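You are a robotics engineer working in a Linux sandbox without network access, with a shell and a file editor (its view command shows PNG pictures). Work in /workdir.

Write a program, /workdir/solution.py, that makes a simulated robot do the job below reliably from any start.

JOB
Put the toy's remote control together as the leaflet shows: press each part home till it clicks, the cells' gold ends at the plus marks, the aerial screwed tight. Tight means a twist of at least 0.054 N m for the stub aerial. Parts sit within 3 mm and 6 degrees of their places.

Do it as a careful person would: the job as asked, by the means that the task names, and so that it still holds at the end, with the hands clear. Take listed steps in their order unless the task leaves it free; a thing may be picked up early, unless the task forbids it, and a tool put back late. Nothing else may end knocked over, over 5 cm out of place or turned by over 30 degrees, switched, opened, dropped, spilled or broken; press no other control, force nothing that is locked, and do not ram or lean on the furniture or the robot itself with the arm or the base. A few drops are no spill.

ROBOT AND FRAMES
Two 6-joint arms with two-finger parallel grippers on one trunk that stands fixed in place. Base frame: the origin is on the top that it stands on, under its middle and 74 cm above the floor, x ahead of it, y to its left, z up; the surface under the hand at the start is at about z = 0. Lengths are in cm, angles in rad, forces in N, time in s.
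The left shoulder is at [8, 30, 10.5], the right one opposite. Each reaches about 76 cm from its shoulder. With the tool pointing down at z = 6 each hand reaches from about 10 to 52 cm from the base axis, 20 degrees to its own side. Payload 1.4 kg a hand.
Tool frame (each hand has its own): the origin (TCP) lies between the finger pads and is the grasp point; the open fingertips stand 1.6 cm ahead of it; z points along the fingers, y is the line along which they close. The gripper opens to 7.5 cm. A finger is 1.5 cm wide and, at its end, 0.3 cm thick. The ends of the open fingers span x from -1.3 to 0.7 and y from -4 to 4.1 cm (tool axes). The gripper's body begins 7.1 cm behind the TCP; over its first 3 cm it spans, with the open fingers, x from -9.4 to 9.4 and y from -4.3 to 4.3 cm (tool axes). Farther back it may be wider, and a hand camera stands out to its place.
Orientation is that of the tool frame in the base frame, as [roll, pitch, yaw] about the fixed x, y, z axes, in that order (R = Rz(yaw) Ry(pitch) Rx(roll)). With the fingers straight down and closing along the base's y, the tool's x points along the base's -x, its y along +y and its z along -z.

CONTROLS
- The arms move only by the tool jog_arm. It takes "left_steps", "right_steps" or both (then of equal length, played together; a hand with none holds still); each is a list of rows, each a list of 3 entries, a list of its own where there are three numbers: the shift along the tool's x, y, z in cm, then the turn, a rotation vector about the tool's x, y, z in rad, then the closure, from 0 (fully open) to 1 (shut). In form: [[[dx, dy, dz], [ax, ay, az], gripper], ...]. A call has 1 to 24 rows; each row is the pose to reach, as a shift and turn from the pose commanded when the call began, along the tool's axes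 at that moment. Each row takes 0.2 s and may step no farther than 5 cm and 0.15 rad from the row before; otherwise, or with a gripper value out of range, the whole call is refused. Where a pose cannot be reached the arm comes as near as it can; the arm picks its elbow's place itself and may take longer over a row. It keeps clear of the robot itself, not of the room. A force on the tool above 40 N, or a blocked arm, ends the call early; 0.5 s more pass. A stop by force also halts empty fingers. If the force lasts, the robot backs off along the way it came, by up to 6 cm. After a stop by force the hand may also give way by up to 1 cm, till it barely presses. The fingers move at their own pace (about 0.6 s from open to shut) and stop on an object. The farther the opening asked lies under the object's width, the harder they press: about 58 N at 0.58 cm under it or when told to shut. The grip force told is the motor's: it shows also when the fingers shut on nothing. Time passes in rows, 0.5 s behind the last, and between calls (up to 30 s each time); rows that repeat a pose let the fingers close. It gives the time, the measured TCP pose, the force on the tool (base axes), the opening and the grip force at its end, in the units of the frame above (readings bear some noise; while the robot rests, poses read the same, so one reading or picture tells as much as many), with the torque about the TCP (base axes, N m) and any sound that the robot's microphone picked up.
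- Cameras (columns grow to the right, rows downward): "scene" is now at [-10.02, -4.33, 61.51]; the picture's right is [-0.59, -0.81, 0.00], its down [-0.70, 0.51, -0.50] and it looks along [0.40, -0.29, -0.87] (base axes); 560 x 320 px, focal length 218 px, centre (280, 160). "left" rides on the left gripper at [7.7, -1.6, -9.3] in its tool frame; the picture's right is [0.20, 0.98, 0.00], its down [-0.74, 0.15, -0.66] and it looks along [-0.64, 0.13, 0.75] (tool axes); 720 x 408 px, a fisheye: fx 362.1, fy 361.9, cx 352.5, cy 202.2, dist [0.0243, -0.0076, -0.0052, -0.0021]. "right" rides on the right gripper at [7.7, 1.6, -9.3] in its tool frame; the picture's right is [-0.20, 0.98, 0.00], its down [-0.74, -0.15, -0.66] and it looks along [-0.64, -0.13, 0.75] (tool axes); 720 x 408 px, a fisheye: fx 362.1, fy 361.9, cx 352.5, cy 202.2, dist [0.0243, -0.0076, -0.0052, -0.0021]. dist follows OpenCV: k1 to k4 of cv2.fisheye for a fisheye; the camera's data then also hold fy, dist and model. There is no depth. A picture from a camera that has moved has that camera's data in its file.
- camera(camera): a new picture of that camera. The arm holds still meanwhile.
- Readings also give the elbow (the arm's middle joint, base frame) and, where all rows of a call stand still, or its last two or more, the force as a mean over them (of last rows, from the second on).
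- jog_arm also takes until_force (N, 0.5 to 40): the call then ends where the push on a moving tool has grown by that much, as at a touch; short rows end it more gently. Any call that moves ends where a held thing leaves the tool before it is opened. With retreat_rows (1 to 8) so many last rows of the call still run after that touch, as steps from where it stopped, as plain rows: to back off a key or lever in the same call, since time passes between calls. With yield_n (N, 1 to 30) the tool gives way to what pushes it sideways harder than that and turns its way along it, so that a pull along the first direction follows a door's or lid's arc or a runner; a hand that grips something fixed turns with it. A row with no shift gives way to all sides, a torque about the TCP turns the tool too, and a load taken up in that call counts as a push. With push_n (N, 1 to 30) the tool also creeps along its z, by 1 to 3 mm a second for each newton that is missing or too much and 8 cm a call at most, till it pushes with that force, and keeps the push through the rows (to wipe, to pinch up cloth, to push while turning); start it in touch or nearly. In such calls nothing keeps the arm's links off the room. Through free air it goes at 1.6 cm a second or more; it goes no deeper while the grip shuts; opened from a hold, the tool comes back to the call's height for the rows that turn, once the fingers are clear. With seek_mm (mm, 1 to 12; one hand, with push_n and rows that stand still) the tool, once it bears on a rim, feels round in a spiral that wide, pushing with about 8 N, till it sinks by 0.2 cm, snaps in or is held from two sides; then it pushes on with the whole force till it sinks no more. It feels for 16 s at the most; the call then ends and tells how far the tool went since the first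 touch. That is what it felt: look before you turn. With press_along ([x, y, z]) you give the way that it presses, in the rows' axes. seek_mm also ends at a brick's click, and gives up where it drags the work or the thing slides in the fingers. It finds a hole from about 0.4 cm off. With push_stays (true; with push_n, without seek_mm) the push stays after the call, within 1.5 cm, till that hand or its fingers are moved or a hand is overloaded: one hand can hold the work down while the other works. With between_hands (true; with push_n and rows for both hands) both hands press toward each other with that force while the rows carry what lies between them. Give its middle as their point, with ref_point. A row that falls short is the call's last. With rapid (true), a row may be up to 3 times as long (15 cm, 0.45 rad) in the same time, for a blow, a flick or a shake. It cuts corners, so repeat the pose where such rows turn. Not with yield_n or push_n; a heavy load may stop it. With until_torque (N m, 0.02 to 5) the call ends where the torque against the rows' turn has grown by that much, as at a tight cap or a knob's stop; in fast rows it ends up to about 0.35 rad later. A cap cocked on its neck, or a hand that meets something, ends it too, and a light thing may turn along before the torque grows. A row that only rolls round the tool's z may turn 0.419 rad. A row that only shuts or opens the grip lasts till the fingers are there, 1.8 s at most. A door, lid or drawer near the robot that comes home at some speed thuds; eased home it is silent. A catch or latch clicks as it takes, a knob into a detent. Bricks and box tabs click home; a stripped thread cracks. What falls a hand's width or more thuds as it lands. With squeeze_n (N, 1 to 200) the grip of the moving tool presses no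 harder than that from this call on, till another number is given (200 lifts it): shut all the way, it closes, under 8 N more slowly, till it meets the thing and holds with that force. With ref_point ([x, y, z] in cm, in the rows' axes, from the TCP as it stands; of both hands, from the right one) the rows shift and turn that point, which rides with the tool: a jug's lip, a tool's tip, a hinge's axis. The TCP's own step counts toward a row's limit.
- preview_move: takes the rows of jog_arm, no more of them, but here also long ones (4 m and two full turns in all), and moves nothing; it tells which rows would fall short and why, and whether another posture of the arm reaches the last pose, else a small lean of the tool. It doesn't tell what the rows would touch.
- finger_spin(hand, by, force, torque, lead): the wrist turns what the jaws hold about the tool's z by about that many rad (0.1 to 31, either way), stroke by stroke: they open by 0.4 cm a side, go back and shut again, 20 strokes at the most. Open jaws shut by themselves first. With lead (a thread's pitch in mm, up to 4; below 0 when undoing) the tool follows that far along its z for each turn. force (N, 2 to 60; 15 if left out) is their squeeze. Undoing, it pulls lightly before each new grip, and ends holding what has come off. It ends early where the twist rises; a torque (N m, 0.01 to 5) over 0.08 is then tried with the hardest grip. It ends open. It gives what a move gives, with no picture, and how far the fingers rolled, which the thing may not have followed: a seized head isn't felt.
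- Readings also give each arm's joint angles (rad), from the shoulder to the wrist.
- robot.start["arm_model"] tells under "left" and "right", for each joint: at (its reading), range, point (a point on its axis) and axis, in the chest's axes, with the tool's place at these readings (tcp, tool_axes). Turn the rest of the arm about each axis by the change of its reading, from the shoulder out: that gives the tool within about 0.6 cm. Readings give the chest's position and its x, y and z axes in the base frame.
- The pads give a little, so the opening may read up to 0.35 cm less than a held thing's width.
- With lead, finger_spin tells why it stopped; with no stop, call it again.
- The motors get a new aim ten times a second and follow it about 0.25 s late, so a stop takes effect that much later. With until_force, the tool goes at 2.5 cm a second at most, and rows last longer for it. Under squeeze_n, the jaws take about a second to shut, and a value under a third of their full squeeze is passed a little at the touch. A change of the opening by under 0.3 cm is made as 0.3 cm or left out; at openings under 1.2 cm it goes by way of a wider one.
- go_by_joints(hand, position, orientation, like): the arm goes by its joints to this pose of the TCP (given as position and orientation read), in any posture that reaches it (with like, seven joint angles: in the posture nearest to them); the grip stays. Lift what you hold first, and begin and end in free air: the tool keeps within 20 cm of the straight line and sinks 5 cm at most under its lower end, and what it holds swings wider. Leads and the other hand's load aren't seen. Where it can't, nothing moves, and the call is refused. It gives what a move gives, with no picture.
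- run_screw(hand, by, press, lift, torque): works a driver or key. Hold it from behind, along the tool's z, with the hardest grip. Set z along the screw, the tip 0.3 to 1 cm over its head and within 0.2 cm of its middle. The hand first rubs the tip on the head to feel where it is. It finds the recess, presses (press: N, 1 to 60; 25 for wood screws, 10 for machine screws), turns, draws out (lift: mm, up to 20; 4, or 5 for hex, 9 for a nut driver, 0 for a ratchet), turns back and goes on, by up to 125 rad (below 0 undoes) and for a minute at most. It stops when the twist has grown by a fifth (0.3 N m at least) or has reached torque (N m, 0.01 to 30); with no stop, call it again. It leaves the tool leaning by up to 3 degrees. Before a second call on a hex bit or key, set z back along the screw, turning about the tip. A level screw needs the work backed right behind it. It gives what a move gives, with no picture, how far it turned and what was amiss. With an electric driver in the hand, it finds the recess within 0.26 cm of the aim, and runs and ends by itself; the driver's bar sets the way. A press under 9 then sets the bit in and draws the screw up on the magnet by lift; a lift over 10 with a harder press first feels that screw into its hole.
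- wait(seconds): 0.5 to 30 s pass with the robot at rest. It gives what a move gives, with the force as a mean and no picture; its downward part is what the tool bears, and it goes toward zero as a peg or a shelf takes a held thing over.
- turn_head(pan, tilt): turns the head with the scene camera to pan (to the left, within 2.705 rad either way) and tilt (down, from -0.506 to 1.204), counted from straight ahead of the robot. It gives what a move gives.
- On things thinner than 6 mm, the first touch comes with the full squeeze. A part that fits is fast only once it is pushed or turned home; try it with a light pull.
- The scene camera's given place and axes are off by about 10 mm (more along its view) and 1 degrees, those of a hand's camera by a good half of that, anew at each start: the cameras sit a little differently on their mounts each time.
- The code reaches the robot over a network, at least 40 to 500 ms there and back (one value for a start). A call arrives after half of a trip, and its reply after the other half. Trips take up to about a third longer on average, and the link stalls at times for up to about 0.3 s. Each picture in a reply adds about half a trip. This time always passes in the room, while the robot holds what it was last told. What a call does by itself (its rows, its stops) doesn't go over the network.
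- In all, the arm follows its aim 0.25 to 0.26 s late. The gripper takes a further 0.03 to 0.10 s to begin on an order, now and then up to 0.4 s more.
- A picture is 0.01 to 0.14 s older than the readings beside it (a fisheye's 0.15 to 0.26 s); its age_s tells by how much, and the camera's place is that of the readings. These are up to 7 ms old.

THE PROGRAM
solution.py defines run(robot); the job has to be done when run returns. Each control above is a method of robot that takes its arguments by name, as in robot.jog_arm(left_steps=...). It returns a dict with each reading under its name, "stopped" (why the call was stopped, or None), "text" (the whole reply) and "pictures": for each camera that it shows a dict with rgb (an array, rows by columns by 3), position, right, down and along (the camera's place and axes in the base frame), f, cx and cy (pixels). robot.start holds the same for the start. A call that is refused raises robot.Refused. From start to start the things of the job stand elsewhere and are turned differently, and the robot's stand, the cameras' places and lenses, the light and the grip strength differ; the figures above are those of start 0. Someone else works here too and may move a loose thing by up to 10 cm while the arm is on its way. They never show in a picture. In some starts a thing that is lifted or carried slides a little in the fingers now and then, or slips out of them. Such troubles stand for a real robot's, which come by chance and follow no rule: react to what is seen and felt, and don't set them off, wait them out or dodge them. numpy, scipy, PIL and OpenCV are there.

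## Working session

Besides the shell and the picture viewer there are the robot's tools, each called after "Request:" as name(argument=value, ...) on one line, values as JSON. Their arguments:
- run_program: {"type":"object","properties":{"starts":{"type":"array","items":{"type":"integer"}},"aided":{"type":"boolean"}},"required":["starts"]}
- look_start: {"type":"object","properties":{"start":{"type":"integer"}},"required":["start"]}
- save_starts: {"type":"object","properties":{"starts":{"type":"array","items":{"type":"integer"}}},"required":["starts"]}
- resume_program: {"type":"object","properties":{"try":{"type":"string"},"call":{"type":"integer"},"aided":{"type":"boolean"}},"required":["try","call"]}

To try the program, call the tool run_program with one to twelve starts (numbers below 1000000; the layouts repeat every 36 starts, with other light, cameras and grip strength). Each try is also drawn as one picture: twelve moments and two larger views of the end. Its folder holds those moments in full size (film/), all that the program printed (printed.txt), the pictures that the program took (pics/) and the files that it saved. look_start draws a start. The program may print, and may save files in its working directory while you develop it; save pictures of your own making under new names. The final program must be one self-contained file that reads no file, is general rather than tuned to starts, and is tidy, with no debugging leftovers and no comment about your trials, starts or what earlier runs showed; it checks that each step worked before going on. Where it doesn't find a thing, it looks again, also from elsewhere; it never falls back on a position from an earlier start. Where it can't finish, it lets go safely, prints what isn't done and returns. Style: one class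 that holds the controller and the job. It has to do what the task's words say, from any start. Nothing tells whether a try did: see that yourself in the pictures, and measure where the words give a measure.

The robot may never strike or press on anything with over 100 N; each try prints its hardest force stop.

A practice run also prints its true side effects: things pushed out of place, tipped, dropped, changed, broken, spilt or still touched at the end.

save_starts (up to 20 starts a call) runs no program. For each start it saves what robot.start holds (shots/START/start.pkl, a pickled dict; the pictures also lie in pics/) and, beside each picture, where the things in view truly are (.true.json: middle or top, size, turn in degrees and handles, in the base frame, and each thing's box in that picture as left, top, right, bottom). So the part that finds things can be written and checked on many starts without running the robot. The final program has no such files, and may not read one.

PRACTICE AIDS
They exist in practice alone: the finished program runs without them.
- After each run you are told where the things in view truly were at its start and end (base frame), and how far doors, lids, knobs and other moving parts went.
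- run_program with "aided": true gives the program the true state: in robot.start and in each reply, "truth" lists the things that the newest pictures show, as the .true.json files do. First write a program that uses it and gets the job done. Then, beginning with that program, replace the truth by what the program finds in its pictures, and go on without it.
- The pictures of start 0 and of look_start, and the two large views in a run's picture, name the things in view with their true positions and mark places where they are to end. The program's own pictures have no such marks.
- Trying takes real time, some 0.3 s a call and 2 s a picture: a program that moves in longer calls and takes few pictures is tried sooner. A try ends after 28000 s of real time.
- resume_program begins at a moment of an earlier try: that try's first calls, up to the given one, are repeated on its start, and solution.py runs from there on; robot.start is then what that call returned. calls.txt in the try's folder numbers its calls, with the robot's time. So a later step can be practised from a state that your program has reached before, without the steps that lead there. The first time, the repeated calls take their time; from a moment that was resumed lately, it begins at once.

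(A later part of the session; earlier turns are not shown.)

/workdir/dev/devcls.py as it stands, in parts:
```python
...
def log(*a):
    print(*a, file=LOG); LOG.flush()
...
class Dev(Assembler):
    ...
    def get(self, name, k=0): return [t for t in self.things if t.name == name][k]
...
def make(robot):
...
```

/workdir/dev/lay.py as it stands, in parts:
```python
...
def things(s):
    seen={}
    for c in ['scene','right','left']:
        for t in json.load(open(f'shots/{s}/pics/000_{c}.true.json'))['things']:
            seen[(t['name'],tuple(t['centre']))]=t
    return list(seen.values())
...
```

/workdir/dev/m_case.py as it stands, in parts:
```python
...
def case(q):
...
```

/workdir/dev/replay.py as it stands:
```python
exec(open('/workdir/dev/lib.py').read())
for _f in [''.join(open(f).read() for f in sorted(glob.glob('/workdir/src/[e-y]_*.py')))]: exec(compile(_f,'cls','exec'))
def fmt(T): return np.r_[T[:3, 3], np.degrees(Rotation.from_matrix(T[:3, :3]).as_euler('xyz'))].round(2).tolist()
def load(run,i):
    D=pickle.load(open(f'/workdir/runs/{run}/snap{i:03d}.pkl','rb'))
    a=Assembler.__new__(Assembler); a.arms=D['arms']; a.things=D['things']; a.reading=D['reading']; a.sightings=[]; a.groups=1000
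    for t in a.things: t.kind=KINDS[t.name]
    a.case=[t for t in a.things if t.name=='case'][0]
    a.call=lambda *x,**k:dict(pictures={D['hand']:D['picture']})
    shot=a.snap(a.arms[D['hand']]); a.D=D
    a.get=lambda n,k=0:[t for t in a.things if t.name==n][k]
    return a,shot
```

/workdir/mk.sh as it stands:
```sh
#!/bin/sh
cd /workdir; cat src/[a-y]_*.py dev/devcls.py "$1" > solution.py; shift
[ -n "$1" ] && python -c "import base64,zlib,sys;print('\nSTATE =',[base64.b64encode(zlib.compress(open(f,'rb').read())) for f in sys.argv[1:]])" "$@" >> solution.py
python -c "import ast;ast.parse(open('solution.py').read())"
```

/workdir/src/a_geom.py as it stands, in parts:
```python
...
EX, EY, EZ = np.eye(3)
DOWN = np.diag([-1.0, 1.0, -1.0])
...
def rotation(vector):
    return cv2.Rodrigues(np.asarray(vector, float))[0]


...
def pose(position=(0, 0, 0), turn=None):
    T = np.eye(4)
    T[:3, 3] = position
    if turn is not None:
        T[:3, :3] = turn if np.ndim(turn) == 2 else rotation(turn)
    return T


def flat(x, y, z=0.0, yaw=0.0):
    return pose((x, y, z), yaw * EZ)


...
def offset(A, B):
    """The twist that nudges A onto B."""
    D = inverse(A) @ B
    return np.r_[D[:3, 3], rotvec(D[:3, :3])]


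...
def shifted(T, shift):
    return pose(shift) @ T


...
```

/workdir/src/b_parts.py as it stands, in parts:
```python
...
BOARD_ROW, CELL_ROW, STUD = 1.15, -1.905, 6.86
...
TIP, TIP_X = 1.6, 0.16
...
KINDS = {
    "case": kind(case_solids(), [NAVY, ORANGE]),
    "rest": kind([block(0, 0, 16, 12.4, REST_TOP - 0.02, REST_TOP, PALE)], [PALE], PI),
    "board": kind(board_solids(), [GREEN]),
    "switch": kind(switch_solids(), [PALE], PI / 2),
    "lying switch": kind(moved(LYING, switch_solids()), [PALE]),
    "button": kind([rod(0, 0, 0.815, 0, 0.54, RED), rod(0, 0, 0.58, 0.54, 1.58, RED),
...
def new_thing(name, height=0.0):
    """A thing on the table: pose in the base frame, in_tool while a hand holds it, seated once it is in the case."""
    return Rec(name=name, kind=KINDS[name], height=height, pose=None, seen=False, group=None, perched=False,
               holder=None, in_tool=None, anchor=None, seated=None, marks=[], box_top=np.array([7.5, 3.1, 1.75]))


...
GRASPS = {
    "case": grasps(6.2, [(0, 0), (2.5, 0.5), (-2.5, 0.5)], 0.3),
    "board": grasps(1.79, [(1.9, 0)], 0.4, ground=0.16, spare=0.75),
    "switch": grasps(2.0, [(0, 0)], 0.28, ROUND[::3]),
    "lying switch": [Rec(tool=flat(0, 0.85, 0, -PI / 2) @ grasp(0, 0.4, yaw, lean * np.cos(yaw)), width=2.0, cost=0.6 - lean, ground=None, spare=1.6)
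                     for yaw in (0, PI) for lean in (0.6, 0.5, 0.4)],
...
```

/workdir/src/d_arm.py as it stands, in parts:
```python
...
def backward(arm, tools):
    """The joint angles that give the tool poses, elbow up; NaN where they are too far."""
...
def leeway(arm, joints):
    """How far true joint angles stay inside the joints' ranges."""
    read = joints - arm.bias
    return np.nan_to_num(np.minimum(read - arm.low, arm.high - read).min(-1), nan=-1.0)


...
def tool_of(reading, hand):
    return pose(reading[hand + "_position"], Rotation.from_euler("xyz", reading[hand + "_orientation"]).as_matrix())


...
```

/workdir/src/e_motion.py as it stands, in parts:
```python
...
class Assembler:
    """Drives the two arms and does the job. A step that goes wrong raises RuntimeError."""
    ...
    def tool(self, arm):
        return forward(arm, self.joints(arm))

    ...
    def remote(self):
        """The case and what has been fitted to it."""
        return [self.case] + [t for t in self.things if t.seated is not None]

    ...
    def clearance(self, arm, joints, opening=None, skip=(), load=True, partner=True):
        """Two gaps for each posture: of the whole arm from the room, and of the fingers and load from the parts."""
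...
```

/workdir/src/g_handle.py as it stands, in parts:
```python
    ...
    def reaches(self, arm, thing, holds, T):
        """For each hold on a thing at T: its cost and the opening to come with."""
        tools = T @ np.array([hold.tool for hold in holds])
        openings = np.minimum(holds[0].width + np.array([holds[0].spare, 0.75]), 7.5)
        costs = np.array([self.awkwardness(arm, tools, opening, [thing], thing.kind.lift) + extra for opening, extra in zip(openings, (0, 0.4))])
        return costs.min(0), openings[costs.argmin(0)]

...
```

Request:
resume_program(try="032_start61", call=722, aided=true)

```text
start 61: the program ran to its end; ended at 1101 s after 0 calls; force stops 0; side effects: none; picture: runs/033_start61/film.png
truly, at the start (base frame, cm): remote control case middle [32.3, 6.2, 1.7], turned -4.0 degrees; horn button middle [37.1, -27.5, 0.9], turned -15.0 degrees; battery cell middle [16.2, 31.4, 0.7], turned -97.0 degrees; battery cell middle [23.2, 28.0, 0.7], turned -129.0 degrees; circuit board middle [39.9, 28.1, 2.0], turned -86.0 degrees; lever switch middle [26.0, -36.6, 1.0], turned 26.0 degrees; lever switch middle [45.4, -3.3, 1.0], turned -114.0 degrees; radio module middle [16.6, -20.1, 0.5], turned 58.0 degrees; face cover middle [17.8, -0.4, 0.7], turned -85.0 degrees; lever knob middle [28.5, -1.9, 0.6], turned -68.0 degrees; lever knob middle [37.9, -17.6, 0.6], turned 11.0 degrees; stub aerial middle [34.2, 21.0, 4.2], turned -86.0 degrees; battery cover middle [39.4, -9.2, 0.6], turned -175.0 degrees; parts rest middle [36.8, 26.9, 0.8], turned -86.0 degrees; remote control leaflet middle [60.9, -6.9, 13.3], turned -89.0 degrees
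truly, at the end (base frame, cm): remote control case middle [33.7, 10.8, 1.7], turned -44.0 degrees; horn button middle [34.5, 11.7, 2.2], turned 29.0 degrees; battery cell middle [23.2, 28.0, 0.7], turned -129.0 degrees; lever switch middle [37.5, 8.8, 2.7], turned -133.0 degrees; lever switch middle [31.5, 14.5, 2.7], turned -133.0 degrees; face cover middle [34.5, 11.7, 1.9], turned -44.0 degrees; lever knob middle [37.5, 8.8, 3.9], turned -22.0 degrees; lever knob middle [31.5, 14.5, 3.9], turned 112.0 degrees; stub aerial middle [39.5, 7.0, 6.3], turned -61.0 degrees; battery cover middle [39.4, -9.2, 0.6], turned -175.0 degrees; remote control leaflet middle [60.9, -6.9, 13.3], turned -89.0 degrees; parts rest middle [36.8, 26.9, 0.8], turned -86.0 degrees
```

```bash
cd /workdir && cat runs/033_start61/log.txt | cut -c1-200
```

```text
no plan
no plan
```

```bash
cd /workdir && export OMP_NUM_THREADS=1; cat >> dev/replay.py <<'E'
def state(run,k):
    a=Assembler.__new__(Assembler); vars(a).update(pickle.load(open(f'/workdir/runs/{run}/state{k}.pkl','rb')))
    for t in a.things: t.kind=KINDS[t.name]
    for m in a.arms.values(): m.held=None if m.held is None else a.things[m.held]
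    a.get=lambda n,k=0:[t for t in a.things if t.name==n][k]
    a.case=a.get('case'); return a
E
cat > /tmp/t.py <<'E'
exec(open('/workdir/dev/replay.py').read())
d=state('032_start61',722)
skip=[t for t in d.remote() if t.name!='aerial']
for h,arm in d.arms.items():
  for k in (0,1):
    th=d.get('cell',k); print(h,'pick',d.reaches(arm,th,GRASPS['cell'],th.pose)[0])
  for x in (2.81,-2.81):
    tools=d.case.pose@flat(x,CELL_ROW,1.36)@pose(turn=.15*EX)@np.array([g.tool for g in GRASPS['cell']])
    j=backward(arm,tools); print(h,x,leeway(arm,j).round(2),*d.clearance(arm,j,2.0,skip,False,False),sep='\n   ')
E
python /tmp/t.py
```

```text
left pick [inf inf inf inf inf inf inf inf inf inf inf inf]
left pick [0.555   inf 0.494   inf 0.567   inf 0.    0.    0.    0.    0.047 0.066]
left
   2.81
   [ 0.52  0.79  0.23  0.95 -0.09  0.71 -1.01 -1.05 -0.97 -1.08 -0.93 -1.05]
   [-0.404 -0.252 -0.517  0.356 -0.758  1.854  2.603  1.217  2.908  0.002  3.725 -0.581]
   [0.37  0.511 0.28  1.188 0.164 2.301 2.929 1.955 3.143 1.074 3.177 0.423]
left
   -2.81
   [ 0.61  0.85  0.37  0.73  0.13  0.51 -1.   -1.04 -0.96 -1.09 -0.91 -1.06]
   [ 0.714  3.103 -1.103  5.279 -1.504  3.882  1.784  0.401  4.001  0.265  3.926  0.902]
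   [3.951 5.086 2.986 5.386 2.218 5.286 5.25  5.497 5.008 5.64  4.699 5.412]
right pick [inf inf inf inf inf inf inf inf inf inf inf inf]
right pick [inf inf inf inf inf inf inf inf inf inf inf inf]
right
   2.81
   [0.37 0.28 0.45 0.18 0.53 0.06 0.49 0.54 0.4  0.57 0.28 0.56]
   [-0.404 -0.252 -0.517  0.356 -0.758  1.854  2.603  1.217  4.01   0.002  3.948 -0.581]
   [0.37  0.511 0.28  1.188 0.164 2.301 2.929 1.955 3.143 1.074 3.177 0.423]
right
   -2.81
   [ 0.24  0.15  0.32  0.05  0.39 -0.08  0.43  0.53  0.28  0.6   0.07  0.65]
   [ 0.714  3.103 -1.103  5.279 -1.504  4.35   4.126  3.382  5.343  3.203  3.926  2.072]
   [3.951 5.086 2.986 5.386 2.218 5.286 5.25  5.497 5.008 5.64  4.699 5.412]
```

```bash
cd /workdir && export OMP_NUM_THREADS=1; cat > /tmp/t.py <<'E'
exec(open('/workdir/dev/replay.py').read())
d=state('032_start61',722); arm=d.arms['left']; th=d.get('cell',0); print(arm.points, arm.tool[:3,3], arm.low, arm.high, fmt(th.pose))
for lift in (0,4.5):
    tools=shifted(th.pose,lift*EZ)@np.array([g.tool for g in GRASPS['cell']]); j=backward(arm,tools); print(j.round(2)); print(leeway(arm,j).round(2),*d.clearance(arm,j,3.0,[th],False,False),sep='\n   ')
E
python /tmp/t.py
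```

```text
[[ 6.03  29.99   6.41 ]
 [ 8.03  29.99  10.5  ]
 [19.52  29.99  34.27 ]
 [44.731 29.99  34.88 ]
 [44.734 29.99  27.476]
 [44.734 29.99  27.476]] [40.333 29.99  10.846] [-2.583 -1.536  0.035 -1.536  0.035 -2.059] [3.019 2.059 3.054 1.536 3.107 2.059] [15.7, 32.15, 0.06, -0.01, -0.91, -97.06]
[[-0.21 -0.72  2.72  1.14  1.59  1.48]
 [ 0.18 -0.67  2.69  1.19  1.78  1.88]
 [-0.56 -0.61  2.73  1.1   1.4   1.13]
 [ 0.49 -0.5   2.63  1.26  1.91  2.23]
 [-0.81 -0.39  2.72  1.06  1.28  0.85]
 [ 0.71 -0.27  2.57  1.32  1.97  2.5 ]
 [ 0.59 -0.54  2.66  1.03  1.58 -0.86]
 [ 0.31 -0.7   2.7   1.07  1.4  -1.13]
 [ 0.77 -0.32  2.6   1.03  1.71 -0.67]
 [-0.06 -0.74  2.71  1.14  1.19 -1.5 ]
 [ 0.88 -0.09  2.53  1.05  1.79 -0.52]
 [-0.44 -0.6   2.7   1.24  1.02 -1.94]]
[ 0.29  0.16  0.28 -0.2   0.3  -0.47  0.35  0.32  0.41  0.31  0.48  0.15]
   [-3.542 -3.324 -3.295 -2.948 -3.372 -2.367 -2.354 -3.058 -1.468 -3.436 -0.481 -3.544]
   [4.858 5.505 4.329 6.07  3.885 6.393 6.299 5.984 6.47  5.556 6.517 4.973]
[[-0.21 -0.74  2.55  1.33  1.59  1.48]
 [ 0.18 -0.7   2.51  1.39  1.78  1.88]
 [-0.56 -0.66  2.57  1.31  1.4   1.13]
 [ 0.49 -0.55  2.47  1.47  1.91  2.23]
 [-0.81 -0.49  2.58  1.3   1.28  0.85]
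 [ 0.71 -0.35  2.43  1.54  1.97  2.5 ]
 [ 0.59 -0.59  2.5   1.24  1.58 -0.86]
 [ 0.31 -0.72  2.52  1.26  1.4  -1.13]
 [ 0.77 -0.4   2.46  1.25  1.71 -0.67]
 [-0.06 -0.75  2.53  1.33  1.19 -1.5 ]
 [ 0.88 -0.19  2.41  1.28  1.79 -0.52]
 [-0.44 -0.64  2.54  1.45  1.02 -1.94]]
[ 0.24  0.16  0.26 -0.2   0.27 -0.47  0.33  0.31  0.32  0.24  0.29  0.12]
   [-1.952 -1.585 -2.132 -1.127 -2.318 -0.658 -1.118 -1.561 -0.591 -1.873 -0.149 -2.192]
   [7.218 7.355 7.007 7.456 6.578 7.556 7.217 7.2   7.323 7.191 7.435 7.189]
```

View /workdir/pics/layouts.png

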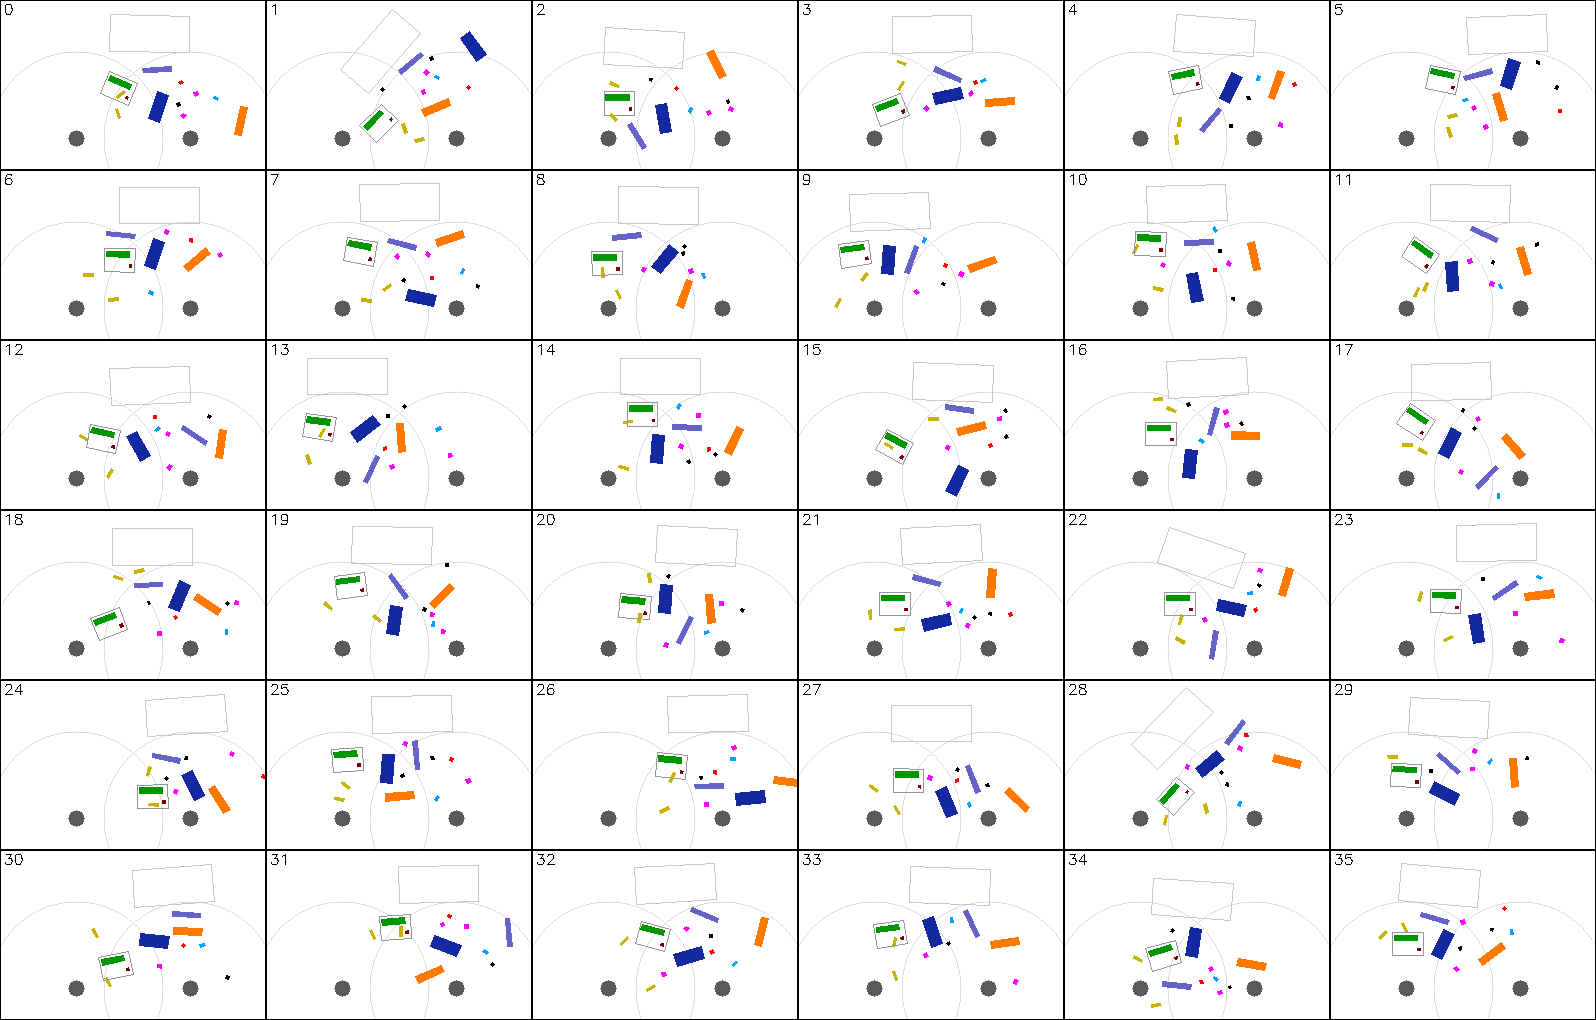

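```bash
cd /workdir && export OMP_NUM_THREADS=1; cat >> dev/replay.py <<'E'
import os
TN = {'remote control case': 'case', 'parts rest': 'rest', 'circuit board': 'board', 'lever switch': 'lying switch', 'horn button': 'button', 'radio module': 'module',
      'face cover': 'face cover', 'lever knob': 'knob', 'stub aerial': 'aerial', 'battery cell': 'cell', 'battery cover': 'battery cover'}
def layout(s):
    f='/workdir/dev/layouts.json'
    if os.path.exists(f): return json.load(open(f))[s%36]
    seen={}
    for c in ['scene','right','left']:
        for t in json.load(open(f'/workdir/shots/{s}/pics/000_{c}.true.json'))['things']: seen[(t['name'],tuple(t['centre']))]=t
    return list(seen.values())
def world(s):
    a=Assembler(Rec(start=pickle.load(open(f'/workdir/shots/{s}/start.pkl','rb'))))
    for t in layout(s):
        n=TN.get(t['name'])
        if t['name']=='remote control leaflet':
            T=flat(*t['centre'][:2],0,np.radians(t['yaw'])); a.room+=[(T,(-21,-9.6,0),(21,9.6,6)),(T,(-21,-6,0),(21,6,27))]
        if n is None: continue
        th=new_thing(n,{'board':1.5,'aerial':0.6,'cell':t['centre'][2]}.get(n,0.0)); th.pose=flat(*t['centre'][:2],th.height,np.radians(t['yaw'])); th.truth=t; a.things.append(th)
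    a.get=lambda n,k=0:[t for t in a.things if t.name==n][k]
    a.case=a.get('case'); return a
E
cat > dev/t_reach.py <<'E'
exec(open('/workdir/dev/replay.py').read())
ORDER=['case','board','lying switch','button','module','face cover','knob','aerial','cell','battery cover']
n=0
for s in range(36):
    d=world(s); n+=len(d.things)
    for name in ORDER:
        for th in [t for t in d.things if t.name==name]:
            skip=[t for t in d.things if t.name!='rest' and ORDER.index(t.name)<ORDER.index(name) and t.name!='case']
            keep=d.things; d.things=[t for t in keep if not any(t is k for k in skip) and not (t.name=='rest' and th.height>1.2 or t.name=='rest' and name=='aerial')]
            c=[(d.reaches(arm,th,GRASPS[name],th.pose)[0]+[h.cost for h in GRASPS[name]]).min() for arm in d.arms.values()]
            d.things=keep
            if min(c)>2.2: print(s,name,th.truth['centre'],th.truth['yaw'],th.truth['tilt'],np.round(c,1),'r',[round(np.linalg.norm(th.pose[:2,3]-a.points[0,:2]),1) for a in d.arms.values()])
print(n/36)
E
python dev/t_reach.py
```

```text
1 cell [5.2, -10.7, 0.7] 104.0 0 [inf inf] r [np.float64(40.7), np.float64(19.3)]
2 cell [17.1, 27.1, 1.1] 45.0 9 [2.4 inf] r [np.float64(11.5), np.float64(58.2)]
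4 lying switch [13.2, -44.1, 1.0] 174.0 90 [inf inf] r [np.float64(74.4), np.float64(15.8)]
6 lying switch [34.2, -45.6, 1.0] 33.0 90 [inf inf] r [np.float64(80.7), np.float64(32.2)]
6 lying switch [46.1, -17.7, 1.0] 61.0 90 [inf inf] r [np.float64(62.3), np.float64(41.9)]
8 cell [13.5, 24.4, 0.7] -153.0 0 [inf inf] r [np.float64(9.4), np.float64(54.9)]
10 lying switch [28.9, 17.9, 1.0] 54.0 90 [inf inf] r [np.float64(25.9), np.float64(53.1)]
11 cell [14.7, 24.4, 0.7] 160.0 0 [inf inf] r [np.float64(10.3), np.float64(55.1)]
12 lying switch [11.9, -19.2, 1.0] 55.0 90 [inf inf] r [np.float64(49.5), np.float64(12.3)]
13 lying switch [12.2, 3.6, 1.0] -68.0 90 [inf inf] r [np.float64(27.1), np.float64(34.2)]
14 cell [11.7, 21.7, 0.7] -105.0 0 [inf inf] r [np.float64(10.1), np.float64(52.0)]
15 battery cover [42.6, -15.0, 0.6] -98.0 0 [inf inf] r [np.float64(58.0), np.float64(39.6)]
16 lying switch [41.2, -15.3, 1.0] 111.0 90 [inf inf] r [np.float64(57.4), np.float64(38.2)]
18 cell [46.7, -3.3, 0.7] 102.0 0 [inf inf] r [np.float64(52.6), np.float64(48.7)]
19 lying switch [14.9, -23.3, 1.0] -101.0 90 [inf inf] r [np.float64(54.0), np.float64(11.1)]
20 module [14.7, -22.0, 0.5] -159.0 0 [inf 2.3] r [np.float64(52.7), np.float64(11.8)]
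22 lying switch [47.1, -33.1, 1.0] 72.0 90 [inf inf] r [np.float64(75.3), np.float64(41.2)]
24 lying switch [40.1, -52.1, 1.0] 59.0 90 [inf inf] r [np.float64(88.9), np.float64(40.6)]
25 cell [16.2, 31.4, 0.7] -97.0 0 [inf inf] r [np.float64(10.3), np.float64(62.2)]
26 lying switch [13.3, -21.9, 1.0] -88.0 90 [inf inf] r [np.float64(52.4), np.float64(10.9)]
26 lying switch [43.2, -36.4, 1.0] 113.0 90 [inf inf] r [np.float64(76.1), np.float64(37.8)]
27 module [13.5, -20.3, 0.5] 125.0 0 [inf inf] r [np.float64(50.9), np.float64(12.3)]
27 cell [10.5, 17.9, 0.7] 33.0 0 [inf inf] r [np.float64(12.9), np.float64(48.1)]
28 lying switch [33.2, 5.0, 1.0] 168.0 90 [inf inf] r [np.float64(37.0), np.float64(44.3)]
28 module [13.8, -22.4, 0.5] -106.0 0 [inf inf] r [np.float64(53.0), np.float64(10.9)]
29 lying switch [32.1, -5.0, 1.0] 92.0 90 [inf inf] r [np.float64(43.7), np.float64(36.1)]
35 lying switch [41.0, 0.0, 1.0] 100.0 90 [inf inf] r [np.float64(46.1), np.float64(46.1)]
13.194444444444445
```

```bash
cd /workdir && cat > dev/x11.py <<'E'


def run(robot):
    d, fresh = make(robot)
    arm = d.arms['left']; out = []
    start = tool_of(robot.start, 'left')
    for bearing in (0, -0.8):
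      for roll in (0, 0.8, 1.57, 2.0, -0.8, -1.57):
        for lean in (0, -0.3):
            rs = [20, 16, 14, 13, 12, 11, 10, 9, 8]
            poses = [flat(*arm.points[0, :2], 0, bearing) @ pose((r, 0, 0.3), rotation(-lean * EY) @ rotation(roll * EZ) @ DOWN) @ pose((0, 0, -TIP)) for r in rs]
            rows = [offset(start, p) for p in poses]
            try: r = robot.preview_move(left_steps=[[[float(v) for v in w[:3]], [float(v) for v in w[3:]], 0.6] for w in rows])
            except robot.Refused as e: r = dict(text=str(e))
            j = backward(arm, np.array(poses))
            log(bearing, roll, lean, leeway(arm, j).round(2), d.clearance(arm, j, 3.0, partner=False)[0].round(1), '\n    ', r['text'][:600])
E
./mk.sh dev/x11.py
```

```text
(no output)
```

Request:
run_program(starts=[25], aided=true)

```text
start 25: the program ran to its end; ended at 3 s after 24 calls; force stops 0; side effects: none; picture: runs/034_start25/film.png
truly, at the start (base frame, cm): remote control case middle [32.3, 6.2, 1.7], turned -4.0 degrees; horn button middle [37.1, -27.5, 0.9], turned -15.0 degrees; battery cell middle [16.2, 31.4, 0.7], turned -97.0 degrees; battery cell middle [23.2, 28.0, 0.7], turned -129.0 degrees; circuit board middle [39.9, 28.1, 2.0], turned -86.0 degrees; lever switch middle [26.0, -36.6, 1.0], turned 26.0 degrees; lever switch middle [45.4, -3.3, 1.0], turned -114.0 degrees; radio module middle [16.6, -20.1, 0.5], turned 58.0 degrees; face cover middle [17.8, -0.4, 0.7], turned -85.0 degrees; lever knob middle [28.5, -1.9, 0.6], turned -68.0 degrees; lever knob middle [37.9, -17.6, 0.6], turned 11.0 degrees; stub aerial middle [34.2, 21.0, 4.2], turned -86.0 degrees; battery cover middle [39.4, -9.2, 0.6], turned -175.0 degrees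; parts rest middle [36.8, 26.9, 0.8], turned -86.0 degrees; remote control leaflet middle [60.9, -6.9, 13.3], turned -89.0 degrees
truly, at the end (base frame, cm): remote control case middle [32.3, 6.2, 1.7], turned -4.0 degrees; horn button middle [37.1, -27.5, 0.9], turned -15.0 degrees; battery cell middle [16.2, 31.4, 0.7], turned -97.0 degrees; battery cell middle [23.2, 28.0, 0.7], turned -129.0 degrees; circuit board middle [39.9, 28.1, 2.0], turned -86.0 degrees; lever switch middle [26.0, -36.6, 1.0], turned 26.0 degrees; lever switch middle [45.4, -3.3, 1.0], turned -114.0 degrees; radio module middle [16.6, -20.1, 0.5], turned 58.0 degrees; face cover middle [17.8, -0.4, 0.7], turned -85.0 degrees; lever knob middle [28.5, -1.9, 0.6], turned -68.0 degrees; lever knob middle [37.9, -17.6, 0.6], turned 11.0 degrees; stub aerial middle [34.2, 21.0, 4.2], turned -86.0 degrees; battery cover middle [39.4, -9.2, 0.6], turned -175.0 degrees; parts rest middle [36.8, 26.9, 0.8], turned -86.0 degrees; remote control leaflet middle [60.9, -6.9, 13.3], turned -89.0 degrees
```

```bash
cd /workdir && cat runs/034_start25/log.txt | cut -c1-420 | head -40
```

```text
0 0 0 [0.65 0.64 0.57 0.54 0.51 0.49 0.46 0.43 0.41] [ 2.5 -1.  -2.5 -3.2 -3.7 -4.  -4.2 -4.1 -3.8] 
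     left hand would fall short: row 2, 3, 4, 5, 6, 7, 8, 9 (row 2: the arm would meet the robot's body; short by 0.5 cm and 0.0 rad; no clear posture reaches the last pose from here)
0 0 -0.3 [0.41 0.45 0.46 0.46 0.47 0.47 0.46 0.46 0.45] [ 4.1  2.4  0.8  0.1 -0.6 -1.3 -2.  -2.6 -3.2] 
     left hand would fall short: row 5, 6, 7, 8, 9 (row 5: the arm would meet the robot's body; short by 0.6 cm and 0.0 rad; no clear posture reaches the last pose from here; it does with the tool turned by [0.0, 0.524, 0.0] rad about the base axes)
0 0.8 0 [0.65 0.6  0.54 0.51 0.49 0.46 0.43 0.41 0.39] [ 6.1  4.2  2.5  1.6  0.6 -0.4 -1.4 -2.3 -3.2] 
     left hand would fall short: row 8, 9 (row 8: the arm would meet the robot's body; short by 1.0 cm and 0.0 rad; no clear posture reaches the last pose from here; it does with the tool turned by [-0.192, 0.175, 0.0] rad about the base axes)
0 0.8 -0.3 [0.41 0.44 0.45 0.45 0.45 0.45 0.44 0.44 0.43] [ 4.   4.   4.   3.8  2.8  1.8  0.8 -0.1 -1.1] 
     every row is in reach
0 1.57 0 [0.64 0.52 0.47 0.44 0.42 0.4  0.38 0.36 0.34] [ 6.1  3.1  1.2  0.2 -0.8 -1.8 -2.7 -3.7 -4.6] 
     left hand would fall short: row 5, 6, 7, 8, 9 (row 5: the arm would meet the robot's body; short by 1.1 cm and 0.0 rad; no clear posture reaches the last pose from here)
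0 1.57 -0.3 [0.4  0.41 0.41 0.4  0.4  0.39 0.38 0.37 0.35] [ 4.9  4.9  3.5  2.5  1.5  0.5 -0.5 -1.5 -2.4] 
     left hand would fall short: row 7, 8, 9 (row 7: the arm would meet the robot's body; short by 0.5 cm and 0.0 rad; no clear posture reaches the last pose from here; it does with the tool turned by [-0.349, 0.367, 0.105] rad about the base axes)
0 2.0 0 [0.28 0.34 0.38 0.4  0.38 0.36 0.34 0.33 0.29] [ 5.2  1.6 -0.2 -1.1 -1.9 -2.8 -3.7 -4.6 -5.6] 
     left hand would fall short: row 4, 5, 6, 7, 8, 9 (row 4: the arm would meet the robot's body; short by 1.2 cm and 0.0 rad; no clear posture reaches the last pose from here)
0 2.0 -0.3 [0.22 0.25 0.27 0.29 0.3  0.32 0.33 0.31 0.29] [ 5.1  4.1  2.2  1.2  0.3 -0.6 -1.4 -2.3 -3.3] 
     left hand would fall short: row 6, 7, 8, 9 (row 6: the arm would meet the robot's body; short by 0.8 cm and 0.0 rad; no clear posture reaches the last pose from here; it does with the tool turned by [-0.209, 0.471, 0.07] rad about the base axes)
0 -0.8 0 [0.65 0.6  0.54 0.51 0.49 0.46 0.43 0.41 0.39] [ 4.5  1.2 -0.2 -0.8 -1.3 -1.7 -1.9 -2.3 -3.2] 
     left hand would fall short: row 5, 6, 7, 8, 9 (row 5: the arm would meet the robot's body; short by 0.5 cm and 0.0 rad; no clear posture reaches the last pose from here; it does with the tool turned by [0.0, 0.524, 0.0] rad about the base axes)
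0 -0.8 -0.3 [0.41 0.44 0.45 0.45 0.45 0.45 0.44 0.44 0.43] [ 4.   4.   3.1  2.3  1.6  1.   0.4 -0.1 -1.1] 
     left hand would fall short: row 9 (row 9: the arm would meet the robot's body; short by 0.4 cm and 0.0 rad; no clear posture reaches the last pose from here; it does with the tool turned by [-0.175, 0.192, 0.052] rad about the base axes)
0 -1.57 0 [0.64 0.52 0.47 0.44 0.42 0.4  0.38 0.36 0.34] [ 6.1  3.1  1.2  0.2 -0.8 -1.8 -2.7 -3.7 -4.6] 
     left hand would fall short: row 5, 6, 7, 8, 9 (row 5: the arm would meet the robot's body; short by 0.7 cm and 0.0 rad; no clear posture reaches the last pose from here)
0 -1.57 -0.3 [0.4  0.41 0.41 0.4  0.4  0.39 0.38 0.37 0.35] [ 4.9  4.9  3.5  2.5  1.5  0.5 -0.5 -1.5 -2.4] 
     left hand would fall short: row 7, 8, 9 (row 7: the arm would meet the robot's body; short by 0.4 cm and 0.0 rad; no clear posture reaches the last pose from here; it does with the tool turned by [0.0, 0.524, 0.0] rad about the base axes)
-0.8 0 0 [0.65 0.64 0.57 0.54 0.51 0.49 0.46 0.43 0.41] [ 2.5 -1.  -2.5 -3.2 -3.7 -4.  -4.2 -4.1 -3.8] 
     left hand would fall short: row 2, 3, 4, 5, 6, 7, 8, 9 (row 2: the arm would meet the robot's body; short by 0.6 cm and 0.0 rad; no clear posture reaches the last pose from here)
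-0.8 0 -0.3 [0.41 0.45 0.46 0.46 0.47 0.47 0.46 0.46 0.45] [ 4.1  2.4  0.8  0.1 -0.6 -1.3 -2.  -2.6 -3.2] 
     left hand would fall short: row 5, 6, 7, 8, 9 (row 5: the arm would meet the robot's body; short by 0.5 cm and 0.0 rad; no clear posture reaches the last pose from here)
-0.8 0.8 0 [0.65 0.6  0.54 0.51 0.49 0.46 0.43 0.41 0.39] [ 6.1  4.2  2.5  1.6  0.6 -0.4 -1.4 -2.3 -3.2] 
     left hand would fall short: row 8, 9 (row 8: the arm would meet the robot's body; short by 1.1 cm and 0.0 rad; no clear posture reaches the last pose from here; it does with the tool turned by [0.0, 0.262, 0.0] rad about the base axes)
-0.8 0.8 -0.3 [0.41 0.44 0.45 0.45 0.45 0.45 0.44 0.44 0.43] [ 4.   4.   4.   3.8  2.8  1.8  0.8 -0.1 -1.1] 
     every row is in reach
-0.8 1.57 0 [0.64 0.52 0.47 0.44 0.42 0.4  0.38 0.36 0.34] [ 6.1  3.1  1.2  0.2 -0.8 -1.8 -2.7 -3.7 -4.6] 
     left hand would fall short: row 5, 6, 7, 8, 9 (row 5: the arm would meet the robot's body; short by 1.1 cm and 0.0 rad; no clear posture reaches the last pose from here)
-0.8 1.57 -0.3 [0.4  0.41 0.41 0.4  0.4  0.39 0.38 0.37 0.35] [ 4.9  4.9  3.5  2.5  1.5  0.5 -0.5 -1.5 -2.4] 
     left hand would fall short: row 7, 8, 9 (row 7: the arm would meet the robot's body; short by 0.6 cm and 0.0 rad; no clear posture reaches the last pose from here)
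-0.8 2.0 0 [0.28 0.34 0.38 0.4  0.38 0.36 0.34 0.33 0.29] [ 5.2  1.6 -0.2 -1.1 -1.9 -2.8 -3.7 -4.6 -5.6] 
     left hand would fall short: row 4, 5, 6, 7, 8, 9 (row 4: the arm would meet the robot's body; short by 1.3 cm and 0.0 rad; no clear posture reaches the last pose from here)
-0.8 2.0 -0.3 [0.22 0.25 0.27 0.29 0.3  0.32 0.33 0.31 0.29] [ 5.1  4.1  2.2  1.2  0.3 -0.6 -1.4 -2.3 -3.3] 
     left hand would fall short: row 6, 7, 8, 9 (row 6: the arm would meet the robot's body; short by 1.0 cm and 0.0 rad; no clear posture reaches the last pose from here)
```

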